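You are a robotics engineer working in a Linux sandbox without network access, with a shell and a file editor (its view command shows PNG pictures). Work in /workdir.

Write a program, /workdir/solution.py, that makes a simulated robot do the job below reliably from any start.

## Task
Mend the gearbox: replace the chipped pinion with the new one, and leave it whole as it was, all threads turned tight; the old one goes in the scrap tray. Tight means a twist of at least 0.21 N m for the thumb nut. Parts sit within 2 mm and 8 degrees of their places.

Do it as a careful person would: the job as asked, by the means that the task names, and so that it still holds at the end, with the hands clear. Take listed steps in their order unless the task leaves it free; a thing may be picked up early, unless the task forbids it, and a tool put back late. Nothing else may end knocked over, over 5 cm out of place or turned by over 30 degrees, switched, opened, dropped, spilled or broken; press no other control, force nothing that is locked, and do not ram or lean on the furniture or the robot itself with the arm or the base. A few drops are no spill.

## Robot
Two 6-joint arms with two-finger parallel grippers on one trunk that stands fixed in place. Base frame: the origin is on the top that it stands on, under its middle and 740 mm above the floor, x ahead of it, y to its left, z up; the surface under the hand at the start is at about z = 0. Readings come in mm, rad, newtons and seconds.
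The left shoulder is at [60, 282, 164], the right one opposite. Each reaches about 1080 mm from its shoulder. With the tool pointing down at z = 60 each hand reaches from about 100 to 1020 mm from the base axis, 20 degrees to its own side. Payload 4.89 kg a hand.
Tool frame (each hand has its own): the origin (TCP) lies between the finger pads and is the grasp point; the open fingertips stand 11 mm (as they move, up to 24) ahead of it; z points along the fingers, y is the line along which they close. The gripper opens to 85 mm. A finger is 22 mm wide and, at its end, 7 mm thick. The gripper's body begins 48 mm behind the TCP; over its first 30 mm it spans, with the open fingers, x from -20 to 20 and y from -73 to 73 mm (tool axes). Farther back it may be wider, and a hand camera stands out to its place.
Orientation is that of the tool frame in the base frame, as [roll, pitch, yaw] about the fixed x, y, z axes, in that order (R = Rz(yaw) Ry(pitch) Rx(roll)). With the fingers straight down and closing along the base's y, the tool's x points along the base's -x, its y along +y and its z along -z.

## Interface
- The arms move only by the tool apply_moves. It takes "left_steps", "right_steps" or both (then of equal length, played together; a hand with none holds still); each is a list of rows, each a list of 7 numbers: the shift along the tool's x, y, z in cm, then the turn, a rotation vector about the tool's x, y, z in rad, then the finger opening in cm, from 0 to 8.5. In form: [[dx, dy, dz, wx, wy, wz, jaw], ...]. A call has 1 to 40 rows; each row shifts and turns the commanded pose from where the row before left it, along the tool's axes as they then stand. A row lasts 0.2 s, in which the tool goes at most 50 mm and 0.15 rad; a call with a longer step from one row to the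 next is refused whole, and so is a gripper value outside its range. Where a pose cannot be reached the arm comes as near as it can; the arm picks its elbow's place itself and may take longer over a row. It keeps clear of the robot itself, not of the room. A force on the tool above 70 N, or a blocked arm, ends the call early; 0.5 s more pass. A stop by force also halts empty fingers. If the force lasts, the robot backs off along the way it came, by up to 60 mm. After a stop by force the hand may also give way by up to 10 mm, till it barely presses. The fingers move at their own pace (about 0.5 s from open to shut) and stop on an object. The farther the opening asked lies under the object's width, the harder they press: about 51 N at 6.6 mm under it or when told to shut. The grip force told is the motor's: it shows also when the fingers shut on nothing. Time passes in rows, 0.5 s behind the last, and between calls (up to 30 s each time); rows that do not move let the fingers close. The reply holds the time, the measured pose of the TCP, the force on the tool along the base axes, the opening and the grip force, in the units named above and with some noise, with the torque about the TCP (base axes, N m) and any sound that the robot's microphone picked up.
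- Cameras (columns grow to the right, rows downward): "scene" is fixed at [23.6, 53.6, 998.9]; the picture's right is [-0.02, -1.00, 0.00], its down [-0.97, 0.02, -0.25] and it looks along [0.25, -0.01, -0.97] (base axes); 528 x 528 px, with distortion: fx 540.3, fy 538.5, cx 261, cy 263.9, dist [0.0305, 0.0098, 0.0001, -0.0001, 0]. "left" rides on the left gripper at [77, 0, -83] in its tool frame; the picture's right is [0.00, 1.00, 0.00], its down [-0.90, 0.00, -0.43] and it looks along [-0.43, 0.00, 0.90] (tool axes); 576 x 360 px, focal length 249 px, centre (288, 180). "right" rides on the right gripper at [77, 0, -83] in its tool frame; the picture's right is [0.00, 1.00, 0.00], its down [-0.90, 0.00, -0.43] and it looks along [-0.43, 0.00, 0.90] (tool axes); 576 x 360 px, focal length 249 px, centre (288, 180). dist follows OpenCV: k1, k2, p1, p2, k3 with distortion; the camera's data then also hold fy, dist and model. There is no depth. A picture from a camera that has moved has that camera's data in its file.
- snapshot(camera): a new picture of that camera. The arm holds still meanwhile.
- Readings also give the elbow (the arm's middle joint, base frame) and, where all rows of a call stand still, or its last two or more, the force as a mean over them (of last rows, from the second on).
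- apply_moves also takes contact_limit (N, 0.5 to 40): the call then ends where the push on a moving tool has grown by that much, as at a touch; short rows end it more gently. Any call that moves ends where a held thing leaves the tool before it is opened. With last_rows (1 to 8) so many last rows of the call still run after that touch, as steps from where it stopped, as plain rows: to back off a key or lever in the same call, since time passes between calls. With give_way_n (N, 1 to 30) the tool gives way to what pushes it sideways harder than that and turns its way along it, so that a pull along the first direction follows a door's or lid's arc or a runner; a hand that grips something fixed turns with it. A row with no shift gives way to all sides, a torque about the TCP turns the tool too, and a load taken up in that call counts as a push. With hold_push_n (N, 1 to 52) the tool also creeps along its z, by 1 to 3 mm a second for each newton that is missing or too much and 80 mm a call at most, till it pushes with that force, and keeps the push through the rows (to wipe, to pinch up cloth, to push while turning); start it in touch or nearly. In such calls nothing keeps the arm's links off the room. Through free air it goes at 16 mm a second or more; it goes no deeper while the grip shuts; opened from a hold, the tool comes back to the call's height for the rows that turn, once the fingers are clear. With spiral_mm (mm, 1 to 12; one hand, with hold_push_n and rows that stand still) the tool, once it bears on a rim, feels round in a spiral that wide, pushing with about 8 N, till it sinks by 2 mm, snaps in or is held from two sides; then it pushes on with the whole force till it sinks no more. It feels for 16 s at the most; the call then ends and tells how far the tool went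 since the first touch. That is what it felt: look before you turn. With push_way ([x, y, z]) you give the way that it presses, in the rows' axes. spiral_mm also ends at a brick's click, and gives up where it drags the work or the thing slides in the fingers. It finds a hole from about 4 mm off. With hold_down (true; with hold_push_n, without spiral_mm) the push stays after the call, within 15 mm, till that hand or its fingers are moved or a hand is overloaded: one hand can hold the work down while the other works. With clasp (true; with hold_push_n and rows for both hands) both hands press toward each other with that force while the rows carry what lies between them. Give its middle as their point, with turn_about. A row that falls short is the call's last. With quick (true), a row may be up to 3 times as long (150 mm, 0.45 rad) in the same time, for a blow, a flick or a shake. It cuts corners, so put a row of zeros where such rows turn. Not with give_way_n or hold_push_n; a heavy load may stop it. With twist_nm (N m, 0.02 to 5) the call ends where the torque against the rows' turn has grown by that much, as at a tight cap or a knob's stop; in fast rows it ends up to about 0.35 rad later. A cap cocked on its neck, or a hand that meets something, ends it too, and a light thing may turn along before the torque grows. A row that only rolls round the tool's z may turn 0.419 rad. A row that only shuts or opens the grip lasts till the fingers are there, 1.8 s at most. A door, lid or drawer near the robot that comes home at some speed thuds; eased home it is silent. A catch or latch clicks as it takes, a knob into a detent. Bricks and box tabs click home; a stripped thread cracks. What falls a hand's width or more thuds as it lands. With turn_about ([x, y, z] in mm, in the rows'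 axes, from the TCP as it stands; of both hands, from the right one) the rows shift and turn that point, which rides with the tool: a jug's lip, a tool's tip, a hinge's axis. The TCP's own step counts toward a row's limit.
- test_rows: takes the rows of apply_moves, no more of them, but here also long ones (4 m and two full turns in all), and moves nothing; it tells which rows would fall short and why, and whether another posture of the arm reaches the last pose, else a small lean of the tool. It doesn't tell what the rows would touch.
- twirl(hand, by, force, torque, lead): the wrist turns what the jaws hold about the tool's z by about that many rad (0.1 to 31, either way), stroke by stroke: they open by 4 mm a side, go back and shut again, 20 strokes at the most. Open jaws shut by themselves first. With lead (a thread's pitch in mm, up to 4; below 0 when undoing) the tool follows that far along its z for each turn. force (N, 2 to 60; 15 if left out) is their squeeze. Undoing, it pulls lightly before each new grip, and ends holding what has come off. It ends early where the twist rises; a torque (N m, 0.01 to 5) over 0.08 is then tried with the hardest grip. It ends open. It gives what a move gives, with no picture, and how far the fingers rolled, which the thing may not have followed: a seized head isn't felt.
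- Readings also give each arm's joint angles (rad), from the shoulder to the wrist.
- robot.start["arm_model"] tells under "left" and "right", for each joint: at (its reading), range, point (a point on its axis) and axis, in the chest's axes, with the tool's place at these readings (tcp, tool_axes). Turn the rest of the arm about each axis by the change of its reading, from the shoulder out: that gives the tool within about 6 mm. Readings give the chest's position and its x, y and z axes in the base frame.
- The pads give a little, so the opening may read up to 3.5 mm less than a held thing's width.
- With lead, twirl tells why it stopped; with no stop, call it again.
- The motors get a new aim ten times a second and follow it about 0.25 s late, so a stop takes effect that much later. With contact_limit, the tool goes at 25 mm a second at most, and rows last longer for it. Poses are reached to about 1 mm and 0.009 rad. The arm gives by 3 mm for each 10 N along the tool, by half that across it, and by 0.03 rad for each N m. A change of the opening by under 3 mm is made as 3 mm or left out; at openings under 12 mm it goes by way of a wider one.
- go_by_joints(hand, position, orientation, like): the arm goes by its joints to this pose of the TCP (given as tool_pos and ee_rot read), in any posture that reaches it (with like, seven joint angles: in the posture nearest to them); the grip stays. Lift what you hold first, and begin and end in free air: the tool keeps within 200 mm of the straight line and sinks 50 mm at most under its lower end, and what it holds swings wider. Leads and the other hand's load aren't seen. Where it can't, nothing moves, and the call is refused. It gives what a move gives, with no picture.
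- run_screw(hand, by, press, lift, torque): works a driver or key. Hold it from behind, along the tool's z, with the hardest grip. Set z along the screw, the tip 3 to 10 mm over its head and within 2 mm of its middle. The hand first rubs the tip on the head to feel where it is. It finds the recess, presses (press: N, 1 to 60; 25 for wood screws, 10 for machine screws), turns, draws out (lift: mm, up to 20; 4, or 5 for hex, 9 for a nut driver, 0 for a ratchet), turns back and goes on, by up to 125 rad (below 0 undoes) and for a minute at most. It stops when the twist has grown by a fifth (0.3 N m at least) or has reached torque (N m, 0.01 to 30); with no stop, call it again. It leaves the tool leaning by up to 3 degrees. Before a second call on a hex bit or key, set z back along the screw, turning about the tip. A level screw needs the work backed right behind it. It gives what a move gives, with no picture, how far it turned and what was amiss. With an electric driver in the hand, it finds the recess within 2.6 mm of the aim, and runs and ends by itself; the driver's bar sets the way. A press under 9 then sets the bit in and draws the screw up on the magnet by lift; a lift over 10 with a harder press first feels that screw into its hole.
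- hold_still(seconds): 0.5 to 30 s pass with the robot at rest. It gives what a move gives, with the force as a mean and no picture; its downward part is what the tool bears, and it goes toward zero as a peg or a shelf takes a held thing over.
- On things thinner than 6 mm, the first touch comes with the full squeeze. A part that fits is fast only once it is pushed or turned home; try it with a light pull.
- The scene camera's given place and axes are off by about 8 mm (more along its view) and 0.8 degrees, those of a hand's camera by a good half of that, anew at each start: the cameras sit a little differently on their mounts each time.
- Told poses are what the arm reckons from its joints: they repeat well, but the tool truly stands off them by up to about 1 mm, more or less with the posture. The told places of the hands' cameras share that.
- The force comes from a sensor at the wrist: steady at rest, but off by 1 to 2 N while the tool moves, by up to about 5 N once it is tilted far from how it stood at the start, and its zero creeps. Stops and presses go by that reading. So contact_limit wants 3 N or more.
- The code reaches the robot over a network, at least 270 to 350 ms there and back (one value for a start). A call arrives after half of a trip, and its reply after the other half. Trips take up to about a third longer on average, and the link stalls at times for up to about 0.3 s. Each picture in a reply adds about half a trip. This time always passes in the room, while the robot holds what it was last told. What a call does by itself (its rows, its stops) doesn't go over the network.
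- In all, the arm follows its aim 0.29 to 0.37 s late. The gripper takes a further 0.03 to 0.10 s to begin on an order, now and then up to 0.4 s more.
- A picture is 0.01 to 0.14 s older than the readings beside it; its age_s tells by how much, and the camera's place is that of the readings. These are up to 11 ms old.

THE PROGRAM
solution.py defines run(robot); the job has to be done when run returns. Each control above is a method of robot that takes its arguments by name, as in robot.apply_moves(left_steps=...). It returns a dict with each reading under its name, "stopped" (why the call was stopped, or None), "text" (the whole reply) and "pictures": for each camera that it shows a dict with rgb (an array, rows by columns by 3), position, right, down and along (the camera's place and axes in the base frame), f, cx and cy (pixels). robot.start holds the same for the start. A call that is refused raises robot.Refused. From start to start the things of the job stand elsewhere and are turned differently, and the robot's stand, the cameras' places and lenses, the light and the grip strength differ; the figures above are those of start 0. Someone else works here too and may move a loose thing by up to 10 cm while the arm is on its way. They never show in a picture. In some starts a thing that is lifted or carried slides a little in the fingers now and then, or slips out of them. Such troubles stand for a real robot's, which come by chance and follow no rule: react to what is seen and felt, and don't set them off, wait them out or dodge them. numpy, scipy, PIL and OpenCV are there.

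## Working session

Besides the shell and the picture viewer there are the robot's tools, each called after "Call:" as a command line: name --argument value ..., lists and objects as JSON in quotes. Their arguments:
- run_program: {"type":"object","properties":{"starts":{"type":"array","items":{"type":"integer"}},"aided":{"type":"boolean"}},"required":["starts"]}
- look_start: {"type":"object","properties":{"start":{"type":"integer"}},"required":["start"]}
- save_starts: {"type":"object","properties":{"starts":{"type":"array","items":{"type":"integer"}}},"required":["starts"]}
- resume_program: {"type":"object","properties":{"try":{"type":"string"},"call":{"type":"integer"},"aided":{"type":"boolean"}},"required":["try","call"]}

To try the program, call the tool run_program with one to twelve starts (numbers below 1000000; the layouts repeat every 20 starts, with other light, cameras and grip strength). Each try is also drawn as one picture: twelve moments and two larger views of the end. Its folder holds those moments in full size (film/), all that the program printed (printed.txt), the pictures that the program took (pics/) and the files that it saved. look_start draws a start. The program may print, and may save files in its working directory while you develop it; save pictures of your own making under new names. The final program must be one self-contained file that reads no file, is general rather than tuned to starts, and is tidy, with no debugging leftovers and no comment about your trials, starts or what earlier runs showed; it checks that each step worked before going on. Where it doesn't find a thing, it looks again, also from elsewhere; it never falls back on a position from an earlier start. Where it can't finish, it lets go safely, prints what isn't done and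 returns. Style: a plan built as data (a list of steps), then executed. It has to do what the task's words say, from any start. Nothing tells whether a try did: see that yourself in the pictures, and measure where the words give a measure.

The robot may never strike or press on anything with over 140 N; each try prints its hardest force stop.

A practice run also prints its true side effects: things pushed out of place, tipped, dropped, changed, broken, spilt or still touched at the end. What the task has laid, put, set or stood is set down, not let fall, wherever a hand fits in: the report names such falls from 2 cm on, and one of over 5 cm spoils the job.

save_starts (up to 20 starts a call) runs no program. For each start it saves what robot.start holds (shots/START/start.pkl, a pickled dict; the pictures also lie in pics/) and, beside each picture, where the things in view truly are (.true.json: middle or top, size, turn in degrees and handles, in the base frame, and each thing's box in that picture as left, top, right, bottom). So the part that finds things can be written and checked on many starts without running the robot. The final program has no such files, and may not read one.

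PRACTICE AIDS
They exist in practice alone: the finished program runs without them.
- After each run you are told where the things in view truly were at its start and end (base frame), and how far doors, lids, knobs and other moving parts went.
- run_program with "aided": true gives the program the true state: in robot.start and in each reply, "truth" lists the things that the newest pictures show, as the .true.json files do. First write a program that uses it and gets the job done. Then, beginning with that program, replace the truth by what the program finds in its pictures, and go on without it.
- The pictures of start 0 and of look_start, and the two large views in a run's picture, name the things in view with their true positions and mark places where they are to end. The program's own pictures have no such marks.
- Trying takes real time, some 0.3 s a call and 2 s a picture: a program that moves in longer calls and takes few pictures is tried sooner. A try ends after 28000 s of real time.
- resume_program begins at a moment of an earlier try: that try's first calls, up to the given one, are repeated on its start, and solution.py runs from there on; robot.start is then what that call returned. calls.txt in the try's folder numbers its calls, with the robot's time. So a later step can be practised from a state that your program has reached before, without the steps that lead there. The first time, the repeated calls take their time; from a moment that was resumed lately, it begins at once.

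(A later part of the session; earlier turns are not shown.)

Call:
run_program --starts '[52,53,54,55,56,57,58,59,60,61,62,63]'

```text
start 52: the program ran to its end; ended at 684 s after 242 calls; force stops 0; side effects: none; picture: runs/025_start52/film.png
truly, at the start (base frame, mm): ring gear middle [250.0, 120.0, 25.0], turned -90.0 degrees; sun gear middle [250.0, 120.0, 49.0], turned -90.0 degrees; pinion middle [222.0, -65.0, 14.0], turned -67.0 degrees; pinion middle [288.0, 120.0, 30.0], turned 10.0 degrees; pinion middle [231.0, 152.0, 30.0], turned 130.0 degrees; pin spider middle [259.0, 120.0, 54.0], turned -90.0 degrees; bearing bridge middle [250.0, 120.0, 71.0], turned -90.0 degrees; thumb nut middle [250.0, 215.0, 87.0], turned -90.0 degrees; thumb nut middle [250.0, 25.0, 87.0], turned -90.0 degrees; drive knob middle [250.0, 120.0, 94.0], turned -90.0 degrees; chipped pinion middle [231.0, 87.0, 30.0], turned -110.0 degrees; scrap tray top [297.0, -228.0, 4.0], turned -104.0 degrees; circlip carton middle [660.0, -210.0, 30.0], turned -86.0 degrees; grease carton middle [660.0, -325.0, 26.0], turned -91.0 degrees; gearbox leaflet middle [522.0, 104.0, 133.0], turned -104.0 degrees; scrap tray middle [297.0, -228.0, 15.0], turned -104.0 degrees
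truly, at the end (base frame, mm): ring gear middle [250.0, 120.0, 25.0], turned -90.0 degrees; sun gear middle [250.0, 120.0, 49.0], turned -91.0 degrees; pinion middle [231.0, 88.0, 30.0], turned -10.0 degrees; pinion middle [288.0, 120.0, 30.0], turned 10.0 degrees; pinion middle [231.0, 153.0, 30.0], turned 130.0 degrees; pin spider middle [260.0, 120.0, 54.0], turned -90.0 degrees; bearing bridge middle [250.0, 119.0, 71.0], turned -90.0 degrees; thumb nut middle [250.0, 215.0, 87.0], turned 123.0 degrees; thumb nut middle [250.0, 25.0, 87.0], turned 110.0 degrees; drive knob middle [250.0, 120.0, 94.0], turned -91.0 degrees; chipped pinion middle [297.0, -229.0, 18.0], turned -175.0 degrees; scrap tray top [297.0, -229.0, 4.0], turned -104.0 degrees; gearbox leaflet middle [522.0, 104.0, 133.0], turned -104.0 degrees; scrap tray middle [297.0, -229.0, 15.0], turned -104.0 degrees
[299] Could not put the chipped pinion in the scrap tray: the chipped pinion has slipped out of the fingers.
[683] The gearbox is mended.

start 53: the program ran to its end; ended at 622 s after 223 calls; force stops 0; side effects: none; picture: runs/025_start53/film.png
truly, at the start (base frame, mm): ring gear middle [300.0, 120.0, 25.0], turned -90.0 degrees; sun gear middle [300.0, 120.0, 49.0], turned -90.0 degrees; pinion middle [300.0, -70.0, 14.0], turned 13.0 degrees; pinion middle [338.0, 120.0, 30.0], turned 10.0 degrees; pinion middle [281.0, 152.0, 30.0], turned 130.0 degrees; pin spider middle [309.0, 120.0, 54.0], turned -90.0 degrees; bearing bridge middle [300.0, 120.0, 71.0], turned -90.0 degrees; thumb nut middle [300.0, 215.0, 87.0], turned -90.0 degrees; thumb nut middle [300.0, 25.0, 87.0], turned -90.0 degrees; drive knob middle [300.0, 120.0, 94.0], turned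 -90.0 degrees; chipped pinion middle [281.0, 88.0, 30.0], turned -110.0 degrees; scrap tray top [159.0, -167.0, 4.0], turned -94.0 degrees; circlip carton middle [710.0, -210.0, 30.0], turned -86.0 degrees; grease carton middle [710.0, -325.0, 26.0], turned -91.0 degrees; shim carton middle [710.0, 450.0, 22.0], turned -96.0 degrees; gearbox leaflet middle [619.0, 144.0, 133.0], turned -105.0 degrees
truly, at the end (base frame, mm): ring gear middle [300.0, 120.0, 25.0], turned -90.0 degrees; sun gear middle [300.0, 120.0, 49.0], turned -91.0 degrees; pinion middle [282.0, 88.0, 30.0], turned 90.0 degrees; pinion middle [337.0, 120.0, 30.0], turned 10.0 degrees; pinion middle [281.0, 152.0, 30.0], turned 130.0 degrees; pin spider middle [310.0, 120.0, 54.0], turned -90.0 degrees; bearing bridge middle [300.0, 120.0, 71.0], turned -90.0 degrees; thumb nut middle [300.0, 215.0, 87.0], turned 126.0 degrees; thumb nut middle [300.0, 25.0, 87.0], turned 122.0 degrees; drive knob middle [300.0, 120.0, 94.0], turned -90.0 degrees; chipped pinion middle [158.0, -166.0, 18.0], turned -162.0 degrees; scrap tray top [159.0, -167.0, 4.0], turned -94.0 degrees; gearbox leaflet middle [619.0, 144.0, 133.0], turned -105.0 degrees; scrap tray middle [159.0, -167.0, 15.0], turned -94.0 degrees
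[621] The gearbox is mended.

start 54: the program ran to its end; ended at 638 s after 224 calls; force stops 0; side effects: none; picture: runs/025_start54/film.png
truly, at the start (base frame, mm): ring gear middle [300.0, 70.0, 25.0], turned -90.0 degrees; pinion middle [349.0, -137.0, 14.0], turned -14.0 degrees; pinion middle [281.0, 102.0, 30.0], turned 130.0 degrees; pin spider middle [309.0, 70.0, 54.0], turned -90.0 degrees; bearing bridge middle [300.0, 70.0, 71.0], turned -90.0 degrees; thumb nut middle [300.0, 165.0, 87.0], turned -90.0 degrees; thumb nut middle [300.0, -25.0, 87.0], turned -90.0 degrees; drive knob middle [300.0, 70.0, 94.0], turned -90.0 degrees; chipped pinion middle [281.0, 37.0, 30.0], turned -110.0 degrees; scrap tray top [173.0, -179.0, 4.0], turned -45.0 degrees; grease carton middle [710.0, -375.0, 26.0], turned -91.0 degrees; circlip carton middle [710.0, -260.0, 30.0], turned -86.0 degrees; gearbox leaflet middle [542.0, 86.0, 133.0], turned -75.0 degrees; shim carton middle [710.0, 400.0, 22.0], turned -96.0 degrees
truly, at the end (base frame, mm): ring gear middle [300.0, 70.0, 25.0], turned -90.0 degrees; sun gear middle [300.0, 70.0, 49.0], turned -90.0 degrees; pinion middle [281.0, 37.0, 30.0], turned 30.0 degrees; pinion middle [338.0, 70.0, 30.0], turned 10.0 degrees; pinion middle [281.0, 102.0, 30.0], turned 130.0 degrees; pin spider middle [309.0, 70.0, 54.0], turned -90.0 degrees; bearing bridge middle [300.0, 69.0, 71.0], turned -90.0 degrees; thumb nut middle [300.0, 165.0, 87.0], turned 110.0 degrees; thumb nut middle [300.0, -25.0, 87.0], turned 115.0 degrees; drive knob middle [300.0, 70.0, 94.0], turned -91.0 degrees; chipped pinion middle [173.0, -179.0, 18.0], turned -174.0 degrees; scrap tray top [173.0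, -180.0, 4.0], turned -45.0 degrees; gearbox leaflet middle [542.0, 86.0, 133.0], turned -75.0 degrees; scrap tray middle [173.0, -180.0, 15.0], turned -45.0 degrees
[638] The gearbox is mended.

start 55: the program ran to its end; ended at 635 s after 223 calls; force stops 0; side effects: none; picture: runs/025_start55/film.png
truly, at the start (base frame, mm): ring gear middle [300.0, 120.0, 25.0], turned -90.0 degrees; sun gear middle [300.0, 120.0, 49.0], turned -90.0 degrees; pinion middle [249.0, -33.0, 14.0], turned -18.0 degrees; pinion middle [338.0, 120.0, 30.0], turned 10.0 degrees; pinion middle [281.0, 152.0, 30.0], turned 130.0 degrees; pin spider middle [309.0, 120.0, 54.0], turned -90.0 degrees; bearing bridge middle [300.0, 120.0, 71.0], turned -90.0 degrees; thumb nut middle [300.0, 215.0, 87.0], turned -90.0 degrees; thumb nut middle [300.0, 25.0, 87.0], turned -90.0 degrees; drive knob middle [300.0, 120.0, 94.0], turned -90.0 degrees; chipped pinion middle [281.0, 88.0, 30.0], turned -110.0 degrees; scrap tray top [233.0, -180.0, 4.0], turned 163.0 degrees; gearbox leaflet middle [546.0, 158.0, 133.0], turned -73.0 degrees; shim carton middle [710.0, 450.0, 22.0], turned -96.0 degrees; seal carton middle [710.0, 565.0, 26.0], turned -91.0 degrees; circlip carton middle [710.0, -210.0, 30.0], turned -86.0 degrees
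truly, at the end (base frame, mm): ring gear middle [300.0, 120.0, 25.0], turned -90.0 degrees; sun gear middle [300.0, 120.0, 49.0], turned -89.0 degrees; pinion middle [281.0, 88.0, 30.0], turned 30.0 degrees; pinion middle [338.0, 120.0, 30.0], turned 10.0 degrees; pinion middle [281.0, 153.0, 30.0], turned 130.0 degrees; pin spider middle [310.0, 120.0, 54.0], turned -90.0 degrees; bearing bridge middle [300.0, 120.0, 71.0], turned -90.0 degrees; thumb nut middle [300.0, 215.0, 87.0], turned -87.0 degrees; thumb nut middle [300.0, 25.0, 87.0], turned 123.0 degrees; drive knob middle [300.0, 120.0, 94.0], turned -90.0 degrees; chipped pinion middle [233.0, -180.0, 18.0], turned -166.0 degrees; scrap tray top [234.0, -180.0, 4.0], turned 163.0 degrees; gearbox leaflet middle [546.0, 158.0, 133.0], turned -73.0 degrees; scrap tray middle [234.0, -180.0, 15.0], turned 163.0 degrees
[634] The gearbox is mended.

start 56: the program ran to its end; ended at 626 s after 222 calls; force stops 0; side effects: none; picture: runs/025_start56/film.png
truly, at the start (base frame, mm): ring gear middle [300.0, 120.0, 25.0], turned -90.0 degrees; sun gear middle [300.0, 120.0, 49.0], turned -90.0 degrees; pinion middle [307.0, -75.0, 14.0], turned -57.0 degrees; pinion middle [338.0, 120.0, 30.0], turned 10.0 degrees; pinion middle [281.0, 152.0, 30.0], turned 130.0 degrees; pin spider middle [309.0, 120.0, 54.0], turned -90.0 degrees; bearing bridge middle [300.0, 120.0, 71.0], turned -90.0 degrees; thumb nut middle [300.0, 215.0, 87.0], turned -90.0 degrees; thumb nut middle [300.0, 25.0, 87.0], turned -90.0 degrees; drive knob middle [300.0, 120.0, 94.0], turned -90.0 degrees; chipped pinion middle [281.0, 87.0, 30.0], turned -110.0 degrees; gearbox leaflet middle [578.0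, 103.0, 133.0], turned -82.0 degrees; shim carton middle [710.0, 450.0, 22.0], turned -96.0 degrees; circlip carton middle [710.0, -210.0, 30.0], turned -86.0 degrees; scrap tray middle [384.0, -211.0, 15.0], turned -56.0 degrees; seal carton middle [710.0, 565.0, 26.0], turned -91.0 degrees
truly, at the end (base frame, mm): ring gear middle [300.0, 120.0, 25.0], turned -90.0 degrees; sun gear middle [300.0, 120.0, 49.0], turned -86.0 degrees; pinion middle [281.0, 87.0, 30.0], turned -13.0 degrees; pinion middle [338.0, 120.0, 30.0], turned 9.0 degrees; pinion middle [281.0, 152.0, 30.0], turned 130.0 degrees; pin spider middle [310.0, 120.0, 54.0], turned -90.0 degrees; bearing bridge middle [300.0, 119.0, 71.0], turned -90.0 degrees; thumb nut middle [300.0, 215.0, 87.0], turned 127.0 degrees; thumb nut middle [300.0, 25.0, 87.0], turned 120.0 degrees; drive knob middle [300.0, 120.0, 94.0], turned -89.0 degrees; chipped pinion middle [384.0, -211.0, 18.0], turned -171.0 degrees; scrap tray top [384.0, -211.0, 4.0], turned -56.0 degrees; gearbox leaflet middle [578.0, 103.0, 133.0], turned -82.0 degrees; scrap tray middle [384.0, -211.0, 15.0], turned -56.0 degrees
[626] The gearbox is mended.

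start 57: the program ran to its end; ended at 601 s after 223 calls; force stops 0; side effects: none; picture: runs/025_start57/film.png
truly, at the start (base frame, mm): ring gear middle [250.0, 70.0, 25.0], turned -90.0 degrees; sun gear middle [250.0, 70.0, 49.0], turned -90.0 degrees; pinion middle [297.0, -146.0, 14.0], turned 4.0 degrees; pinion middle [288.0, 70.0, 30.0], turned 10.0 degrees; pinion middle [231.0, 102.0, 30.0], turned 130.0 degrees; pin spider middle [259.0, 70.0, 54.0], turned -90.0 degrees; bearing bridge middle [250.0, 70.0, 71.0], turned -90.0 degrees; thumb nut middle [250.0, 165.0, 87.0], turned -90.0 degrees; thumb nut middle [250.0, -25.0, 87.0], turned -90.0 degrees; drive knob middle [250.0, 70.0, 94.0], turned -90.0 degrees; chipped pinion middle [231.0, 37.0, 30.0], turned -110.0 degrees; scrap tray top [163.0, -183.0, 4.0], turned -22.0 degrees; gearbox leaflet middle [584.0, 26.0, 133.0], turned -78.0 degrees; circlip carton middle [660.0, -260.0, 30.0], turned -86.0 degrees; shim carton middle [660.0, 400.0, 22.0], turned -96.0 degrees; grease carton middle [660.0, -375.0, 26.0], turned -91.0 degrees
truly, at the end (base frame, mm): ring gear middle [250.0, 70.0, 25.0], turned -90.0 degrees; sun gear middle [250.0, 70.0, 49.0], turned -89.0 degrees; pinion middle [232.0, 37.0, 30.0], turned 50.0 degrees; pinion middle [288.0, 70.0, 30.0], turned 10.0 degrees; pinion middle [231.0, 103.0, 30.0], turned 130.0 degrees; pin spider middle [260.0, 70.0, 54.0], turned -90.0 degrees; bearing bridge middle [249.0, 70.0, 71.0], turned -90.0 degrees; thumb nut middle [250.0, 165.0, 87.0], turned 128.0 degrees; thumb nut middle [250.0, -25.0, 87.0], turned 114.0 degrees; drive knob middle [250.0, 70.0, 94.0], turned -91.0 degrees; chipped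 pinion middle [162.0, -183.0, 18.0], turned -166.0 degrees; scrap tray top [163.0, -184.0, 4.0], turned -22.0 degrees; scrap tray middle [163.0, -184.0, 15.0], turned -22.0 degrees; gearbox leaflet middle [584.0, 26.0, 133.0], turned -78.0 degrees
[600] The gearbox is mended.

start 58: the program ran to its end; ended at 628 s after 221 calls; force stops 0; side effects: none; picture: runs/025_start58/film.png
truly, at the start (base frame, mm): ring gear middle [300.0, 120.0, 25.0], turned -90.0 degrees; sun gear middle [300.0, 120.0, 49.0], turned -90.0 degrees; pinion middle [344.0, -42.0, 14.0], turned 134.0 degrees; pinion middle [338.0, 120.0, 30.0], turned 10.0 degrees; pinion middle [281.0, 152.0, 30.0], turned 130.0 degrees; pin spider middle [309.0, 120.0, 54.0], turned -90.0 degrees; bearing bridge middle [300.0, 120.0, 71.0], turned -90.0 degrees; thumb nut middle [300.0, 215.0, 87.0], turned -90.0 degrees; thumb nut middle [300.0, 25.0, 87.0], turned -90.0 degrees; drive knob middle [300.0, 120.0, 94.0], turned -90.0 degrees; chipped pinion middle [281.0, 87.0, 30.0], turned -110.0 degrees; scrap tray top [312.0, -224.0, 4.0], turned -114.0 degrees; circlip carton middle [710.0, -210.0, 30.0], turned -86.0 degrees; gearbox leaflet middle [602.0, 104.0, 133.0], turned -77.0 degrees; grease carton middle [710.0, -325.0, 26.0], turned -91.0 degrees; shim carton middle [710.0, 450.0, 22.0], turned -96.0 degrees
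truly, at the end (base frame, mm): ring gear middle [300.0, 120.0, 25.0], turned -90.0 degrees; sun gear middle [300.0, 120.0, 49.0], turned -90.0 degrees; pinion middle [281.0, 88.0, 30.0], turned -150.0 degrees; pinion middle [338.0, 120.0, 30.0], turned 10.0 degrees; pinion middle [281.0, 152.0, 30.0], turned 130.0 degrees; pin spider middle [309.0, 120.0, 54.0], turned -90.0 degrees; bearing bridge middle [301.0, 120.0, 71.0], turned -90.0 degrees; thumb nut middle [300.0, 215.0, 87.0], turned 125.0 degrees; thumb nut middle [300.0, 25.0, 87.0], turned 124.0 degrees; drive knob middle [300.0, 120.0, 94.0], turned -90.0 degrees; chipped pinion middle [312.0, -223.0, 18.0], turned -169.0 degrees; scrap tray top [312.0, -224.0, 4.0], turned -114.0 degrees; gearbox leaflet middle [602.0, 104.0, 133.0], turned -77.0 degrees; scrap tray middle [312.0, -224.0, 15.0], turned -114.0 degrees
[628] The gearbox is mended.

start 59: the program ran to its end; ended at 825 s after 298 calls; force stops 0; side effects: none; picture: runs/025_start59/film.png
truly, at the start (base frame, mm): ring gear middle [300.0, 120.0, 25.0], turned -90.0 degrees; sun gear middle [300.0, 120.0, 49.0], turned -90.0 degrees; pinion middle [233.0, -93.0, 14.0], turned -61.0 degrees; pinion middle [338.0, 120.0, 30.0], turned 10.0 degrees; pinion middle [281.0, 152.0, 30.0], turned 130.0 degrees; pin spider middle [309.0, 120.0, 54.0], turned -90.0 degrees; bearing bridge middle [300.0, 120.0, 71.0], turned -90.0 degrees; thumb nut middle [300.0, 215.0, 87.0], turned -90.0 degrees; thumb nut middle [300.0, 25.0, 87.0], turned -90.0 degrees; drive knob middle [300.0, 120.0, 94.0], turned -90.0 degrees; chipped pinion middle [281.0, 88.0, 30.0], turned -110.0 degrees; scrap tray top [353.0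, -186.0, 4.0], turned -103.0 degrees; gearbox leaflet middle [615.0, 77.0, 133.0], turned -81.0 degrees; scrap tray middle [353.0, -186.0, 15.0], turned -103.0 degrees; circlip carton middle [710.0, -210.0, 30.0], turned -86.0 degrees; shim carton middle [710.0, 450.0, 22.0], turned -96.0 degrees
truly, at the end (base frame, mm): ring gear middle [299.0, 120.0, 25.0], turned -91.0 degrees; sun gear middle [300.0, 120.0, 49.0], turned -83.0 degrees; pinion middle [281.0, 87.0, 30.0], turned -15.0 degrees; pinion middle [337.0, 120.0, 30.0], turned 7.0 degrees; pinion middle [281.0, 152.0, 30.0], turned 128.0 degrees; pin spider middle [310.0, 120.0, 54.0], turned -90.0 degrees; bearing bridge middle [300.0, 119.0, 71.0], turned -90.0 degrees; thumb nut middle [300.0, 215.0, 87.0], turned 152.0 degrees; thumb nut middle [300.0, 25.0, 87.0], turned 124.0 degrees; drive knob middle [300.0, 120.0, 94.0], turned -89.0 degrees; chipped pinion middle [353.0, -185.0, 18.0], turned -163.0 degrees; scrap tray top [353.0, -186.0, 4.0], turned -103.0 degrees; gearbox leaflet middle [615.0, 77.0, 133.0], turned -81.0 degrees; scrap tray middle [353.0, -186.0, 15.0], turned -103.0 degrees
[130] Could not undo the left nut: the left nut has slipped out of the fingers.
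[314] Could not lift the bridge off: the bridge has slipped out of the fingers.
[583] Could not turn the left nut tight: the check failed.
[611] Could not turn the left nut tight: the check failed.
[647] Could not turn the left nut tight: the check failed.
[824] The gearbox is mended.

start 60: the program ran to its end; ended at 622 s after 222 calls; force stops 0; side effects: none; picture: runs/025_start60/film.png
truly, at the start (base frame, mm): ring gear middle [300.0, 120.0, 25.0], turned -90.0 degrees; sun gear middle [300.0, 120.0, 49.0], turned -90.0 degrees; pinion middle [313.0, -100.0, 14.0], turned 110.0 degrees; pinion middle [338.0, 120.0, 30.0], turned 10.0 degrees; pinion middle [281.0, 152.0, 30.0], turned 130.0 degrees; pin spider middle [309.0, 120.0, 54.0], turned -90.0 degrees; bearing bridge middle [300.0, 120.0, 71.0], turned -90.0 degrees; thumb nut middle [300.0, 215.0, 87.0], turned -90.0 degrees; thumb nut middle [300.0, 25.0, 87.0], turned -90.0 degrees; drive knob middle [300.0, 120.0, 94.0], turned -90.0 degrees; chipped pinion middle [281.0, 88.0, 30.0], turned -110.0 degrees; scrap tray top [177.0, -96.0, 4.0], turned -125.0 degrees; gearbox leaflet middle [585.0, 116.0, 133.0], turned -77.0 degrees; shim carton middle [710.0, 450.0, 22.0], turned -96.0 degrees; circlip carton middle [710.0, -210.0, 30.0], turned -86.0 degrees; seal carton middle [710.0, 565.0, 26.0], turned -91.0 degrees
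truly, at the end (base frame, mm): ring gear middle [300.0, 120.0, 25.0], turned -90.0 degrees; sun gear middle [300.0, 120.0, 49.0], turned -91.0 degrees; pinion middle [281.0, 88.0, 30.0], turned 171.0 degrees; pinion middle [337.0, 120.0, 30.0], turned 10.0 degrees; pinion middle [281.0, 153.0, 30.0], turned 131.0 degrees; pin spider middle [309.0, 120.0, 54.0], turned -90.0 degrees; bearing bridge middle [300.0, 121.0, 71.0], turned -90.0 degrees; thumb nut middle [300.0, 215.0, 87.0], turned 129.0 degrees; thumb nut middle [300.0, 25.0, 87.0], turned 122.0 degrees; drive knob middle [300.0, 120.0, 94.0], turned -91.0 degrees; chipped pinion middle [178.0, -95.0, 18.0], turned -170.0 degrees; scrap tray top [178.0, -96.0, 4.0], turned -125.0 degrees; gearbox leaflet middle [585.0, 116.0, 133.0], turned -77.0 degrees; scrap tray middle [178.0, -96.0, 15.0], turned -125.0 degrees
[622] The gearbox is mended.

start 61: the program ran to its end; ended at 639 s after 221 calls; force stops 0; side effects: none; picture: runs/025_start61/film.png
truly, at the start (base frame, mm): ring gear middle [200.0, 120.0, 25.0], turned -90.0 degrees; pinion middle [172.0, -82.0, 14.0], turned 166.0 degrees; pinion middle [238.0, 120.0, 30.0], turned 10.0 degrees; pinion middle [181.0, 152.0, 30.0], turned 130.0 degrees; pin spider middle [209.0, 120.0, 54.0], turned -90.0 degrees; bearing bridge middle [200.0, 120.0, 71.0], turned -90.0 degrees; thumb nut middle [200.0, 215.0, 87.0], turned -90.0 degrees; thumb nut middle [200.0, 25.0, 87.0], turned -90.0 degrees; drive knob middle [200.0, 120.0, 94.0], turned -90.0 degrees; chipped pinion middle [181.0, 87.0, 30.0], turned -110.0 degrees; scrap tray top [157.0, -209.0, 4.0], turned -125.0 degrees; shim carton middle [610.0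, 450.0, 22.0], turned -96.0 degrees; circlip carton middle [610.0, -210.0, 30.0], turned -86.0 degrees; seal carton middle [610.0, 565.0, 26.0], turned -91.0 degrees; gearbox leaflet middle [471.0, 142.0, 133.0], turned -92.0 degrees; bearing carton middle [610.0, 680.0, 30.0], turned -86.0 degrees
truly, at the end (base frame, mm): ring gear middle [200.0, 120.0, 25.0], turned -90.0 degrees; sun gear middle [200.0, 120.0, 49.0], turned -90.0 degrees; pinion middle [182.0, 87.0, 30.0], turned -150.0 degrees; pinion middle [238.0, 120.0, 30.0], turned 10.0 degrees; pinion middle [181.0, 152.0, 30.0], turned 130.0 degrees; pin spider middle [210.0, 120.0, 54.0], turned -90.0 degrees; bearing bridge middle [200.0, 120.0, 71.0], turned -90.0 degrees; thumb nut middle [200.0, 215.0, 87.0], turned 114.0 degrees; thumb nut middle [200.0, 25.0, 87.0], turned 113.0 degrees; drive knob middle [200.0, 120.0, 94.0], turned -90.0 degrees; chipped pinion middle [156.0, -208.0, 18.0], turned -169.0 degrees; scrap tray top [157.0, -209.0, 4.0], turned -125.0 degrees; gearbox leaflet middle [471.0, 142.0, 133.0], turned -92.0 degrees; scrap tray middle [157.0, -209.0, 15.0], turned -125.0 degrees
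[638] The gearbox is mended.

start 62: the program ran to its end; ended at 608 s after 221 calls; force stops 0; side effects: none; picture: runs/025_start62/film.png
truly, at the start (base frame, mm): ring gear middle [250.0, 70.0, 25.0], turned -90.0 degrees; sun gear middle [250.0, 70.0, 49.0], turned -90.0 degrees; pinion middle [378.0, 74.0, 14.0], turned -92.0 degrees; pinion middle [288.0, 70.0, 30.0], turned 10.0 degrees; pinion middle [231.0, 102.0, 30.0], turned 130.0 degrees; pin spider middle [259.0, 70.0, 54.0], turned -90.0 degrees; bearing bridge middle [250.0, 70.0, 71.0], turned -90.0 degrees; thumb nut middle [250.0, 165.0, 87.0], turned -90.0 degrees; thumb nut middle [250.0, -25.0, 87.0], turned -90.0 degrees; drive knob middle [250.0, 70.0, 94.0], turned -90.0 degrees; chipped pinion middle [231.0, 38.0, 30.0], turned -110.0 degrees; scrap tray top [164.0, -222.0, 4.0], turned -69.0 degrees; gearbox leaflet middle [523.0, 53.0, 133.0], turned -88.0 degrees; shim carton middle [660.0, 400.0, 22.0], turned -96.0 degrees; circlip carton middle [660.0, -260.0, 30.0], turned -86.0 degrees; seal carton middle [660.0, 515.0, 26.0], turned -91.0 degrees
truly, at the end (base frame, mm): ring gear middle [250.0, 70.0, 25.0], turned -90.0 degrees; sun gear middle [250.0, 70.0, 49.0], turned -89.0 degrees; pinion middle [231.0, 37.0, 30.0], turned -31.0 degrees; pinion middle [288.0, 70.0, 30.0], turned 10.0 degrees; pinion middle [231.0, 102.0, 30.0], turned 130.0 degrees; pin spider middle [260.0, 70.0, 54.0], turned -90.0 degrees; bearing bridge middle [250.0, 70.0, 71.0], turned -90.0 degrees; thumb nut middle [250.0, 165.0, 87.0], turned 129.0 degrees; thumb nut middle [250.0, -25.0, 87.0], turned 112.0 degrees; drive knob middle [250.0, 70.0, 94.0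], turned -90.0 degrees; chipped pinion middle [164.0, -221.0, 18.0], turned -174.0 degrees; scrap tray top [164.0, -222.0, 4.0], turned -69.0 degrees; gearbox leaflet middle [523.0, 53.0, 133.0], turned -88.0 degrees; scrap tray middle [164.0, -222.0, 15.0], turned -69.0 degrees
[607] The gearbox is mended.

start 63: the program ran to its end; ended at 615 s after 221 calls; force stops 0; side effects: none; picture: runs/025_start63/film.png
truly, at the start (base frame, mm): ring gear middle [300.0, 120.0, 25.0], turned -90.0 degrees; sun gear middle [300.0, 120.0, 49.0], turned -90.0 degrees; pinion middle [338.0, 120.0, 30.0], turned 10.0 degrees; pinion middle [281.0, 152.0, 30.0], turned 130.0 degrees; pin spider middle [309.0, 120.0, 54.0], turned -90.0 degrees; bearing bridge middle [300.0, 120.0, 71.0], turned -90.0 degrees; thumb nut middle [300.0, 215.0, 87.0], turned -90.0 degrees; thumb nut middle [300.0, 25.0, 87.0], turned -90.0 degrees; drive knob middle [300.0, 120.0, 94.0], turned -90.0 degrees; chipped pinion middle [281.0, 88.0, 30.0], turned -110.0 degrees; shim carton middle [710.0, 450.0, 22.0], turned -96.0 degrees; seal carton middle [710.0, 565.0, 26.0], turned -91.0 degrees; gearbox leaflet middle [552.0, 25.0, 133.0], turned -93.0 degrees; circlip carton middle [710.0, -210.0, 30.0], turned -86.0 degrees; bearing carton middle [710.0, 680.0, 30.0], turned -86.0 degrees; scrap tray middle [336.0, -195.0, 15.0], turned -39.0 degrees
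truly, at the end (base frame, mm): ring gear middle [300.0, 120.0, 25.0], turned -90.0 degrees; sun gear middle [300.0, 120.0, 49.0], turned -91.0 degrees; pinion middle [281.0, 87.0, 30.0], turned 90.0 degrees; pinion middle [338.0, 120.0, 30.0], turned 10.0 degrees; pinion middle [281.0, 153.0, 30.0], turned 130.0 degrees; pin spider middle [310.0, 120.0, 54.0], turned -90.0 degrees; bearing bridge middle [300.0, 120.0, 71.0], turned -90.0 degrees; thumb nut middle [300.0, 215.0, 87.0], turned 127.0 degrees; thumb nut middle [300.0, 25.0, 87.0], turned 123.0 degrees; drive knob middle [300.0, 120.0, 94.0], turned -88.0 degrees; chipped pinion middle [337.0, -195.0, 18.0], turned -169.0 degrees; scrap tray top [336.0, -195.0, 4.0], turned -39.0 degrees; gearbox leaflet middle [552.0, 25.0, 133.0], turned -93.0 degrees; scrap tray middle [336.0, -195.0, 15.0], turned -39.0 degrees
[615] The gearbox is mended.
```

```bash
cd /workdir/dev; f=../runs/025_start59/log.txt; a=$(grep -n "STEP screw the left nut on" $f | cut -d: -f1); b=$(grep -n "STEP screw the right nut on" $f | cut -d: -f1); sed -n "${a},${b}p" $f | cut -c1-330
```

```text
STEP screw the left nut on t503
  #198 t512 play<move<approach n31  (443.6 495.3 56.3 y135.1 t0.4) F [ 0.5 -0.8 -0.1] T0.01 w43.7 g0 
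  #199 look locate
    = locate left nut True (445.2 495.1 0.0 y0.0 t0.0) mid [445.2 495.1  10.5]  score 0.96 
  #200 t515 play<move<seize n9 {'contact_limit': 5} (445.3 495.2 26.0 y135.0 t0.3) F [0.2 0.5 0.1] T0.00 w43.7 g0 
  #201 t516 play<seize<g n1  (445.3 495.2 26.2 y134.9 t0.3) F [-0.2  0.   0.5] T-0.01 w28.9 g49 
    = seize left nut None (445.2 495.1 0.0 y0.0 t0.0) mid [445.2 495.1  10.5] grasp (0.1 0.1 -26.2 y-134.9 t0.3) score None 
  #202 look pick
    = pick left nut None (445.2 495.4 0.0 y0.6 t0.0) mid [445.2 495.4  10.5] grasp (0.4 -0.0 -26.2 y-134.3 t0.3) score [0.97] 
  #203 t521 play<move<present n18  (299.1 214.4 125.8 y134.4 t0.3) F [ 0.4 -0.1 -0.7] T0.00 w28.9 g49 
  #204 look present
    = track_held left nut None (299.1 214.7 103.7 y-0.8 t0.5) mid [299.  214.7 114.2] grasp (0.3 -0.1 -22.1 y-135.2 t0.3) score 0.96 
  #205 t525 play<move<feel_in n14 {'contact_limit': 6} (299.7 215.2 104.6 y135.4 t0.1) F [-0.1 -0.5  0.3] T0.00 w28.9 g48 stopped in row 12 (left hand): the force on the tool changed by as much as was asked; the commanded pose now lies on the row's line, as far along as the tool got
  #206 t529 play<screw_on<carry_out n13 {'twist_nm': 0.12} (299.4 215.0 103.3 y-164.6 t0.2) F [-0.7 -3.   0. ] T0.05 w28.9 g49 
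  #207 t531 play<holds_by_thread<screw_on n5  (299.5 214.9 103.4 y-164.4 t0.4) F [  2.1  -0.2 -12. ] T-0.01 w28.9 g49 
  #208 t536 play<screw_on<carry_out n16  (299.7 215.1 103.0 y135.7 t0.5) F [-1.6 -2.2  0. ] T0.02 w28.9 g48 
  #209 t540 play<screw_on<carry_out n13 {'twist_nm': 0.12} (299.6 215.0 101.9 y-164.3 t0.1) F [-0.3  1.1  0.2] T0.01 w28.9 g49 
  #210 t545 play<screw_on<carry_out n15  (299.6 215.2 101.8 y135.9 t0.5) F [-1.8 -2.3 -0.2] T0.02 w28.9 g48 
  #211 t548 play<screw_on<carry_out n13 {'twist_nm': 0.12} (299.5 215.2 100.7 y-164.2 t0.1) F [-0.6  1.5  0.5] T0.02 w28.9 g49 
  #212 t553 play<screw_on<carry_out n15  (299.6 215.3 100.6 y135.9 t0.2) F [ 0.5 -0.4  0.6] T0.03 w28.9 g49 
  #213 t557 play<screw_on<carry_out n13 {'twist_nm': 0.12} (299.6 215.1 99.5 y-164.6 t0.1) F [-0.3  0.  -0.3] T0.03 w28.9 g49 
  #214 t562 play<screw_on<carry_out n15  (299.7 215.1 99.5 y135.6 t0.2) F [ 0.1 -1.6  0.8] T0.04 w28.9 g49 
  #215 t564 play<screw_on<carry_out n13 {'twist_nm': 0.12} (299.7 215.1 99.6 y80.1 t0.1) F [ 0.4 -0.6  0.1] T-0.01 w28.9 g49 stopped in row 4 (left hand): the torque grew by the amount asked; the commanded pose is now the measured one
  #216 t566 play<release<screw_on n5  (299.4 215.3 131.9 y80.8 t0.1) F [-0.1  0.  -0.2] T-0.02 w42.4 g0 
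  #217 look measure_on_axis
    = measure_on_axis left nut True (299.5 215.2 78.0 y5.7 t0.0) mid [299.5 215.2  88.5]  score 0.99 
STEP turn the left nut tight t566
  #218 t568 play<move<approach n4  (299.5 215.2 119.5 y80.8 t0.1) F [ 0.  -0.4  0. ] T0.01 w42.4 g0 
  #219 t570 play<move<seize n6 {'contact_limit': 5} (299.8 215.0 104.2 y80.8 t0.1) F [ 0.2 -0.6  0.2] T-0.01 w42.4 g0 
  #220 t572 play<seize<g n1  (299.9 215.0 104.5 y80.8 t0.1) F [ 0.2 -0.3  0.3] T-0.02 w28.9 g48 
    = seize left nut None (299.5 215.2 78.0 y5.7 t0.0) mid [299.5 215.2  88.5] grasp (0.1 0.5 -26.5 y-75.2 t0.1) score None 
  #221 look pick
    = pick left nut None (299.7 215.1 78.0 y5.6 t0.0) mid [299.7 215.1  88.5] grasp (0.0 0.3 -26.5 y-75.2 t0.1) score [0.96] 
  #222 t582 twirl n0 {'hand': 'left', 'by': 3, 'force': 40, 'torque': 0.4, 'lead': 1.25} (299.9 215.1 103.8 y-91.0 t0.2) F [-0.4  0.3  0. ] T0.00 w42.9 g0 fingers rolled: 3.002 | strokes: 2
  #223 t584 play<release<tighten n5  (299.5 215.2 137.2 y-91.0 t0.1) F [-0.1 -0.6 -1. ] T0.00 w42.9 g0 
!!!! Could not turn the left nut tight: the check failed.
  #224 t585 let_go<carry_out<carry_out n1  (299.5 215.2 137.0 y-91.0 t0.2) F [-0.1 -0.4 -0.9] T-0.01 w52.8 g0 
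  #225 t586 move<let_go<carry_out n1  (299.3 215.2 149.3 y-91.0 t0.1) F [-0.4  0.1 -0.3] T0.00 w52.8 g0 
  #226 t588 play<move<approach n5  (300.5 214.9 119.5 y-91.0 t0.2) F [0.  0.4 0. ] T0.01 w42.9 g0 
  #227 t590 play<move<seize n6 {'contact_limit': 5} (300.0 214.9 103.9 y-91.0 t0.2) F [ 0.1 -0.4  0.5] T0.00 w42.9 g0 
  #228 t592 play<seize<g n1  (299.6 214.9 103.9 y-91.0 t0.2) F [-1.6 -0.3  0.6] T0.00 w28.9 g48 
    = seize left nut None (300.1 215.0 77.3 y-166.2 t0.1) mid [300.1 215.   87.8] grasp (-0.2 0.6 -26.6 y-75.2 t0.1) score None 
  #229 look pick
    = pick left nut None (299.4 215.0 77.3 y-166.1 t0.1) mid [299.5 215.   87.8] grasp (-0.2 -0.1 -26.6 y-75.0 t0.1) score [0.99] 
  #230 t609 twirl n0 {'hand': 'left', 'by': 3, 'force': 40, 'torque': 0.4, 'lead': 1.25} (299.5 214.6 102.9 y-143.2 t0.3) F [-0.5 -0.3 -0.5] T-0.01 w42.9 g0 fingers rolled: 3.002 | strokes: 2
  #231 t611 play<release<tighten n5  (299.1 214.6 135.6 y-143.2 t0.2) F [-0.2 -0.1 -0.8] T-0.02 w42.9 g0 
!!!! Could not turn the left nut tight: the check failed.
  #232 t613 let_go<carry_out<carry_out n1  (299.1 214.6 135.4 y-143.2 t0.3) F [-0.1 -0.2 -0.7] T-0.01 w52.8 g0 
  #233 t614 move<let_go<carry_out n1  (299.0 214.6 150.3 y-143.2 t0.3) F [-0.5 -0.1 -0.6] T-0.01 w52.8 g0 
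  #234 t616 play<move<approach n5  (299.5 214.9 117.8 y-143.2 t0.4) F [-0.3  0.6  0.5] T0.00 w42.9 g0 
  #235 t618 play<move<seize n7 {'contact_limit': 5} (299.9 214.7 102.2 y-143.2 t0.2) F [-0.2  0.6 -0.3] T0.01 w42.9 g0 
  #236 t620 play<seize<g n1  (299.7 215.1 102.2 y-143.2 t0.3) F [-0.9  2.1  0. ] T0.01 w28.9 g49 
    = seize left nut None (299.5 214.8 76.3 y141.7 t0.2) mid [299.5 214.8  86.8] grasp (0.5 0.1 -25.9 y-75.0 t0.4) score None 
  #237 look pick
    = pick left nut None (299.1 215.3 76.3 y141.7 t0.2) mid [299.1 215.3  86.8] grasp (0.5 -0.6 -25.9 y-75.1 t0.4) score [0.96] 
  #238 t646 twirl n0 {'hand': 'left', 'by': 3, 'force': 40, 'torque': 0.4, 'lead': 1.25} (299.9 215.2 101.7 y-135.2 t0.2) F [ 0.1  0.2 -0.4] T0.00 w42.9 g0 fingers rolled: 3.002 | strokes: 3
  #239 t648 play<release<tighten n5  (299.6 215.1 133.5 y-135.2 t0.3) F [-0.2  0.2 -1.1] T-0.02 w42.9 g0 
!!!! Could not turn the left nut tight: the check failed.
  #240 t649 let_go<carry_out<carry_out n1  (299.7 215.1 133.4 y-135.2 t0.2) F [-0.3  0.1 -0.9] T-0.02 w52.8 g0 
  #241 t650 move<let_go<carry_out n1  (299.5 214.9 150.2 y-135.2 t0.3) F [-0.6  0.1 -0.2] T-0.02 w52.8 g0 
  #242 t652 play<move<approach n5  (299.2 215.3 118.3 y-135.2 t0.5) F [-0.7  0.1  0.3] T0.00 w42.9 g0 
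  #243 t655 play<move<seize n7 {'contact_limit': 5} (299.6 215.1 101.8 y-135.2 t0.2) F [-0.3  0.2  0.5] T0.01 w42.9 g0 
  #244 t656 play<seize<g n1  (299.6 215.2 102.1 y-135.2 t0.2) F [-0.6  0.6  0.7] T0.01 w28.9 g49 
    = seize left nut None (299.2 215.3 75.8 y149.7 t0.3) mid [299.3 215.3  86.3] grasp (0.3 -0.3 -26.3 y-75.1 t0.4) score None 
  #245 look pick
    = pick left nut None (299.1 215.0 75.8 y149.9 t0.3) mid [299.1 215.   86.3] grasp (0.6 -0.2 -26.3 y-74.9 t0.4) score [0.9] 
  #246 t680 twirl n0 {'hand': 'left', 'by': 3, 'force': 40, 'torque': 0.4, 'lead': 1.25} (299.5 215.2 101.7 y-73.5 t0.3) F [-0.1  0.5 -0.4] T0.01 w42.9 g0 fingers rolled: 1.728 | strokes: 3 | stopped: the twist at the wrist rose to the torque asked for
  #247 t682 play<release<tighten n5  (299.8 215.4 133.4 y-73.5 t0.3) F [ 0.5  0.  -1. ] T-0.02 w42.9 g0 
  #248 look measure_on_axis
    = measure_on_axis left nut True (299.6 215.2 76.0 y1.6 t0.0) mid [299.6 215.2  86.5]  score 1.0 
STEP screw the right nut on t682
```

```bash
cd /workdir/dev; f=../runs/025_start55/log.txt; a=$(grep -n "STEP screw the left nut on" $f | cut -d: -f1); b=$(grep -n "STEP put the knob back" $f | cut -d: -f1); sed -n "${a},${b}p" $f | grep -v "look\|_move" | cut -c1-330
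```

```text
STEP screw the left nut on t385
  #143 t393 play<move<approach n31  (384.8 480.9 57.3 y134.5 t0.6) F [ 0.2 -0.5  0.5] T-0.01 w43.5 g0 
    = locate left nut True (383.8 480.4 0.0 y-60.6 t0.0) mid [383.8 480.4  10.5]  score 0.95 
  #145 t396 play<move<seize n9 {'contact_limit': 5} (383.9 480.2 26.4 y134.4 t0.2) F [0.5 0.2 0.1] T0.01 w43.5 g0 
  #146 t398 play<seize<g n1  (383.9 480.3 26.5 y134.4 t0.2) F [0.4 0.4 0.1] T0.00 w28.9 g51 
    = seize left nut None (383.8 480.4 0.0 y-60.6 t0.0) mid [383.8 480.4  10.5] grasp (0.3 0.0 -26.5 y165.0 t0.2) score None 
    = pick left nut None (383.8 480.4 0.0 y-60.6 t0.0) mid [383.8 480.4  10.5] grasp (0.3 0.1 -26.5 y165.0 t0.2) score [0.99] 
  #148 t403 play<move<present n17  (300.0 214.4 127.0 y134.4 t0.2) F [ 0.7 -0.2  0.1] T-0.01 w28.9 g52 
    = track_held left nut None (300.0 214.3 100.9 y-60.7 t1.2) mid [299.8 214.5 111.4] grasp (0.1 0.1 -26.1 y164.9 t1.0) score 0.94 
  #150 t407 play<move<feel_in n13 {'contact_limit': 6} (300.4 214.8 110.0 y135.0 t0.8) F [0.1 0.5 0.6] T-0.01 w28.9 g52 stopped in row 10 (left hand): the force on the tool changed by as much as was asked; the commanded pose now lies on the row's line, as far along as the tool got
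  #151 t410 play<screw_on<carry_out n13 {'twist_nm': 0.12} (300.4 214.9 108.9 y-164.8 t0.5) F [-0.9  1.5  0.8] T0.03 w28.9 g52 
  #152 t412 play<holds_by_thread<screw_on n5  (300.5 214.8 108.9 y-164.8 t0.7) F [  3.   -0.4 -12. ] T-0.02 w28.9 g52 
  #153 t417 play<screw_on<carry_out n16  (300.2 214.8 109.2 y135.2 t1.1) F [-1.9 -1.8  0.4] T0.01 w28.9 g51 
  #154 t421 play<screw_on<carry_out n13 {'twist_nm': 0.12} (299.8 214.7 108.1 y-164.8 t0.6) F [-4.9 -0.8  1.7] T0.03 w28.9 g52 
  #155 t426 play<screw_on<carry_out n15  (299.9 214.9 107.8 y135.3 t1.0) F [-2.  -1.4  0.7] T0.00 w28.9 g52 
  #156 t430 play<screw_on<carry_out n13 {'twist_nm': 0.12} (300.0 214.9 106.7 y-165.1 t0.6) F [-4.3 -0.6  0.8] T0.03 w28.9 g52 
  #157 t435 play<screw_on<carry_out n15  (300.1 215.0 106.4 y135.1 t1.0) F [-2.7 -2.1  0.6] T-0.02 w28.9 g52 
  #158 t441 play<screw_on<carry_out n13 {'twist_nm': 0.12} (299.9 214.7 105.7 y-165.1 t0.6) F [-3.8 -0.8  0.4] T0.03 w28.9 g52 
  #159 t446 play<screw_on<carry_out n15  (300.3 214.7 105.5 y135.0 t1.0) F [-1.9 -1.6  1.1] T-0.01 w28.9 g52 
  #160 t451 play<screw_on<carry_out n13 {'twist_nm': 0.12} (300.1 214.7 104.0 y-164.6 t0.4) F [-2.9 -1.   0.9] T0.02 w28.9 g52 
  #161 t456 play<screw_on<carry_out n15  (300.4 214.5 103.7 y135.3 t1.0) F [-1.8 -2.3  1.4] T0.00 w28.9 g52 
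  #162 t459 play<screw_on<carry_out n13 {'twist_nm': 0.12} (300.3 215.0 102.5 y-164.5 t0.5) F [-2.2 -1.8  0.3] T0.03 w28.9 g51 
  #163 t464 play<screw_on<carry_out n15  (300.4 214.7 102.3 y135.1 t1.0) F [-0.7 -2.6  1. ] T0.00 w28.9 g52 
  #164 t467 play<screw_on<carry_out n13 {'twist_nm': 0.12} (300.6 215.1 101.3 y-155.5 t0.5) F [ 2.3  0.  -0.3] T-0.24 w28.9 g51 stopped in row 13 (left hand): the torque grew by the amount asked; the commanded pose is now the measured one
  #165 t470 play<release<screw_on n5  (300.0 215.4 133.7 y-155.1 t0.4) F [0.2 0.5 0.1] T-0.02 w42.9 g0 
    = measure_on_axis left nut True (299.9 215.4 76.2 y10.5 t0.0) mid [299.9 215.4  86.7]  score 1.0 
STEP turn the left nut tight t470
  #167 t472 play<move<approach n4  (299.9 215.1 117.9 y-155.1 t0.1) F [ 0.9 -1.   0.2] T0.00 w42.4 g0 
  #168 t474 play<move<seize n6 {'contact_limit': 5} (300.1 215.8 102.1 y-155.1 t0.4) F [ 0.4 -0.7  1. ] T0.00 w42.4 g0 
  #169 t476 play<seize<g n1  (300.5 215.2 102.4 y-155.0 t0.4) F [ 0.7 -0.9  1.4] T-0.21 w28.9 g52 
    = seize left nut None (299.9 215.4 76.2 y10.5 t0.0) mid [299.9 215.4  86.7] grasp (0.7 -0.4 -26.2 y165.6 t0.4) score None 
    = pick left nut None (299.9 215.4 76.2 y9.9 t0.0) mid [299.9 215.4  86.7] grasp (0.6 -0.5 -26.2 y164.9 t0.4) score [0.94] 
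  #171 t497 twirl n0 {'hand': 'left', 'by': 3, 'force': 40, 'torque': 0.4, 'lead': 1.25} (300.5 214.8 102.1 y-41.5 t0.3) F [ 0.2  0.7 -0.6] T0.00 w42.9 g0 fingers rolled: 0.0 | strokes: 2 | stopped: the twist at the wrist rose to the torque asked for
  #172 t499 play<release<tighten n5  (300.1 214.9 134.2 y-41.5 t0.3) F [0.5 0.  1.1] T-0.01 w42.9 g0 
    = measure_on_axis left nut True (299.8 215.1 76.0 y2.3 t0.0) mid [299.8 215.1  86.5]  score 1.0 
STEP screw the right nut on t499
  #175 t506 play<move<approach n22  (294.2 -90.5 58.3 y106.1 t0.3) F [ 0.3  0.7 -0.1] T0.01 w42.9 g0 
    = locate right nut True (294.7 -90.4 0.0 y-59.0 t0.0) mid [294.7 -90.4  10.5]  score 0.92 
  #177 t509 play<move<seize n10 {'contact_limit': 5} (294.8 -90.6 26.1 y106.1 t0.4) F [0.7 0.3 0.1] T0.01 w42.4 g0 
  #178 t511 play<seize<g n1  (294.8 -90.6 26.1 y106.1 t0.4) F [0.9 0.4 0.2] T0.01 w28.9 g52 
    = seize right nut None (294.7 -90.4 0.0 y-59.0 t0.0) mid [294.7 -90.4  10.5] grasp (0.3 0.2 -26.1 y-165.1 t0.4) score None 
    = pick right nut None (294.6 -90.3 0.0 y-58.7 t0.0) mid [294.6 -90.3  10.5] grasp (0.5 0.3 -26.1 y-164.8 t0.4) score [0.99] 
  #180 t514 play<move<present n10  (299.9 24.5 127.1 y108.2 t0.3) F [ 0.7  0.  -0.3] T0.00 w28.9 g52 
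    = track_held right nut None (299.6 24.6 100.7 y-55.9 t0.7) mid [299.5  24.8 111.2] grasp (0.3 0.4 -26.4 y-164.2 t0.6) score 0.96 
  #182 t518 play<move<feel_in n13 {'contact_limit': 6} (300.0 25.1 108.7 y107.2 t0.9) F [ 0.5 -0.2  0.6] T-0.01 w28.9 g52 stopped in row 11 (left hand): the force on the tool changed by as much as was asked; the commanded pose now lies on the row's line, as far along as the tool got
  #183 t522 play<screw_on<carry_out n13 {'twist_nm': 0.12} (300.0 25.0 107.8 y167.2 t0.5) F [-3.2 -0.9  1.4] T0.03 w28.9 g51 
  #184 t524 play<holds_by_thread<screw_on n5  (300.0 25.0 107.9 y167.4 t0.5) F [  1.7  -1.5 -11.2] T-0.03 w28.9 g51 
  #185 t529 play<screw_on<carry_out n16  (300.0 25.1 107.8 y107.5 t0.5) F [-1.9 -0.6  0.5] T0.02 w28.9 g52 
  #186 t533 play<screw_on<carry_out n13 {'twist_nm': 0.12} (299.8 25.0 106.5 y167.3 t0.2) F [-2.4 -0.1  0.9] T0.02 w28.9 g52 
  #187 t538 play<screw_on<carry_out n15  (300.0 25.4 105.9 y107.6 t0.6) F [-1.8 -0.8  0.9] T0.03 w28.9 g52 
  #188 t541 play<screw_on<carry_out n13 {'twist_nm': 0.12} (299.7 25.2 104.8 y167.2 t0.2) F [-2.2 -0.9 -0.6] T0.03 w28.9 g52 
  #189 t546 play<screw_on<carry_out n15  (299.9 25.3 105.0 y107.7 t0.6) F [-2.  -0.8  0.6] T0.02 w28.9 g52 
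  #190 t550 play<screw_on<carry_out n13 {'twist_nm': 0.12} (299.7 25.0 104.0 y167.0 t0.2) F [-2.1  0.6  3.4] T0.03 w28.9 g52 
  #191 t555 play<screw_on<carry_out n15  (299.9 25.3 103.2 y107.6 t0.6) F [-1.9 -1.   0.1] T0.02 w28.9 g52 
  #192 t559 play<screw_on<carry_out n13 {'twist_nm': 0.12} (299.6 25.4 102.3 y167.3 t0.1) F [-2.3 -1.   0.4] T0.02 w28.9 g52 
  #193 t564 play<screw_on<carry_out n15  (299.8 25.5 102.0 y107.7 t0.9) F [-1.8 -0.5  0.8] T0.00 w28.9 g52 
  #194 t568 play<screw_on<carry_out n13 {'twist_nm': 0.12} (299.5 25.1 100.9 y167.1 t0.2) F [-2.3 -1.1  0.5] T0.03 w28.9 g52 
  #195 t573 play<screw_on<carry_out n15  (299.8 25.6 101.1 y107.5 t0.5) F [-1.5 -0.9  0.2] T0.03 w28.9 g52 
  #196 t575 play<screw_on<carry_out n13 {'twist_nm': 0.12} (300.4 25.2 100.7 y24.2 t0.6) F [-0.6 -0.2  2. ] T-0.29 w28.9 g52 stopped in row 6 (left hand): the torque grew by the amount asked; the commanded pose is now the measured one
  #197 t577 play<release<screw_on n5  (300.3 25.5 132.8 y25.1 t0.5) F [0.3 0.6 0.2] T0.00 w42.4 g0 
    = measure_on_axis right nut True (299.7 25.1 76.0 y9.0 t0.0) mid [299.7  25.1  86.5]  score 1.0 
STEP turn the right nut tight t577
  #199 t580 play<move<approach n4  (299.7 25.1 118.1 y25.1 t0.0) F [0.6 0.3 0.3] T0.01 w42.4 g0 
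  #200 t582 play<move<seize n6 {'contact_limit': 5} (299.7 25.1 102.4 y25.1 t0.0) F [0.6 0.2 0.1] T0.01 w42.4 g0 
  #201 t584 play<seize<g n1  (299.7 25.2 102.5 y25.1 t0.1) F [0.4 0.6 1.1] T-0.09 w28.9 g52 
    = seize right nut None (299.7 25.1 76.0 y9.0 t0.0) mid [299.7  25.1  86.5] grasp (-0.1 -0.1 -26.5 y-16.0 t0.1) score None 
    = pick right nut None (299.6 24.9 76.0 y8.8 t0.0) mid [299.6  24.9  86.5] grasp (-0.3 -0.2 -26.5 y-16.2 t0.1) score [0.99] 
  #203 t597 twirl n0 {'hand': 'left', 'by': 3, 'force': 40, 'torque': 0.4, 'lead': 1.25} (299.6 25.2 102.3 y18.5 t0.0) F [0.6 0.8 0.7] T0.01 w42.9 g0 fingers rolled: 0.0 | strokes: 2 | stopped: the twist at the wrist rose to the torque asked for
  #204 t599 play<release<tighten n5  (299.3 25.1 134.8 y18.5 t0.0) F [ 0.5  0.4 -0.4] T0.00 w42.9 g0 
    = measure_on_axis right nut True (299.6 25.3 76.2 y2.6 t0.0) mid [299.6  25.3  86.7]  score 1.0 
STEP put the knob back t599
```

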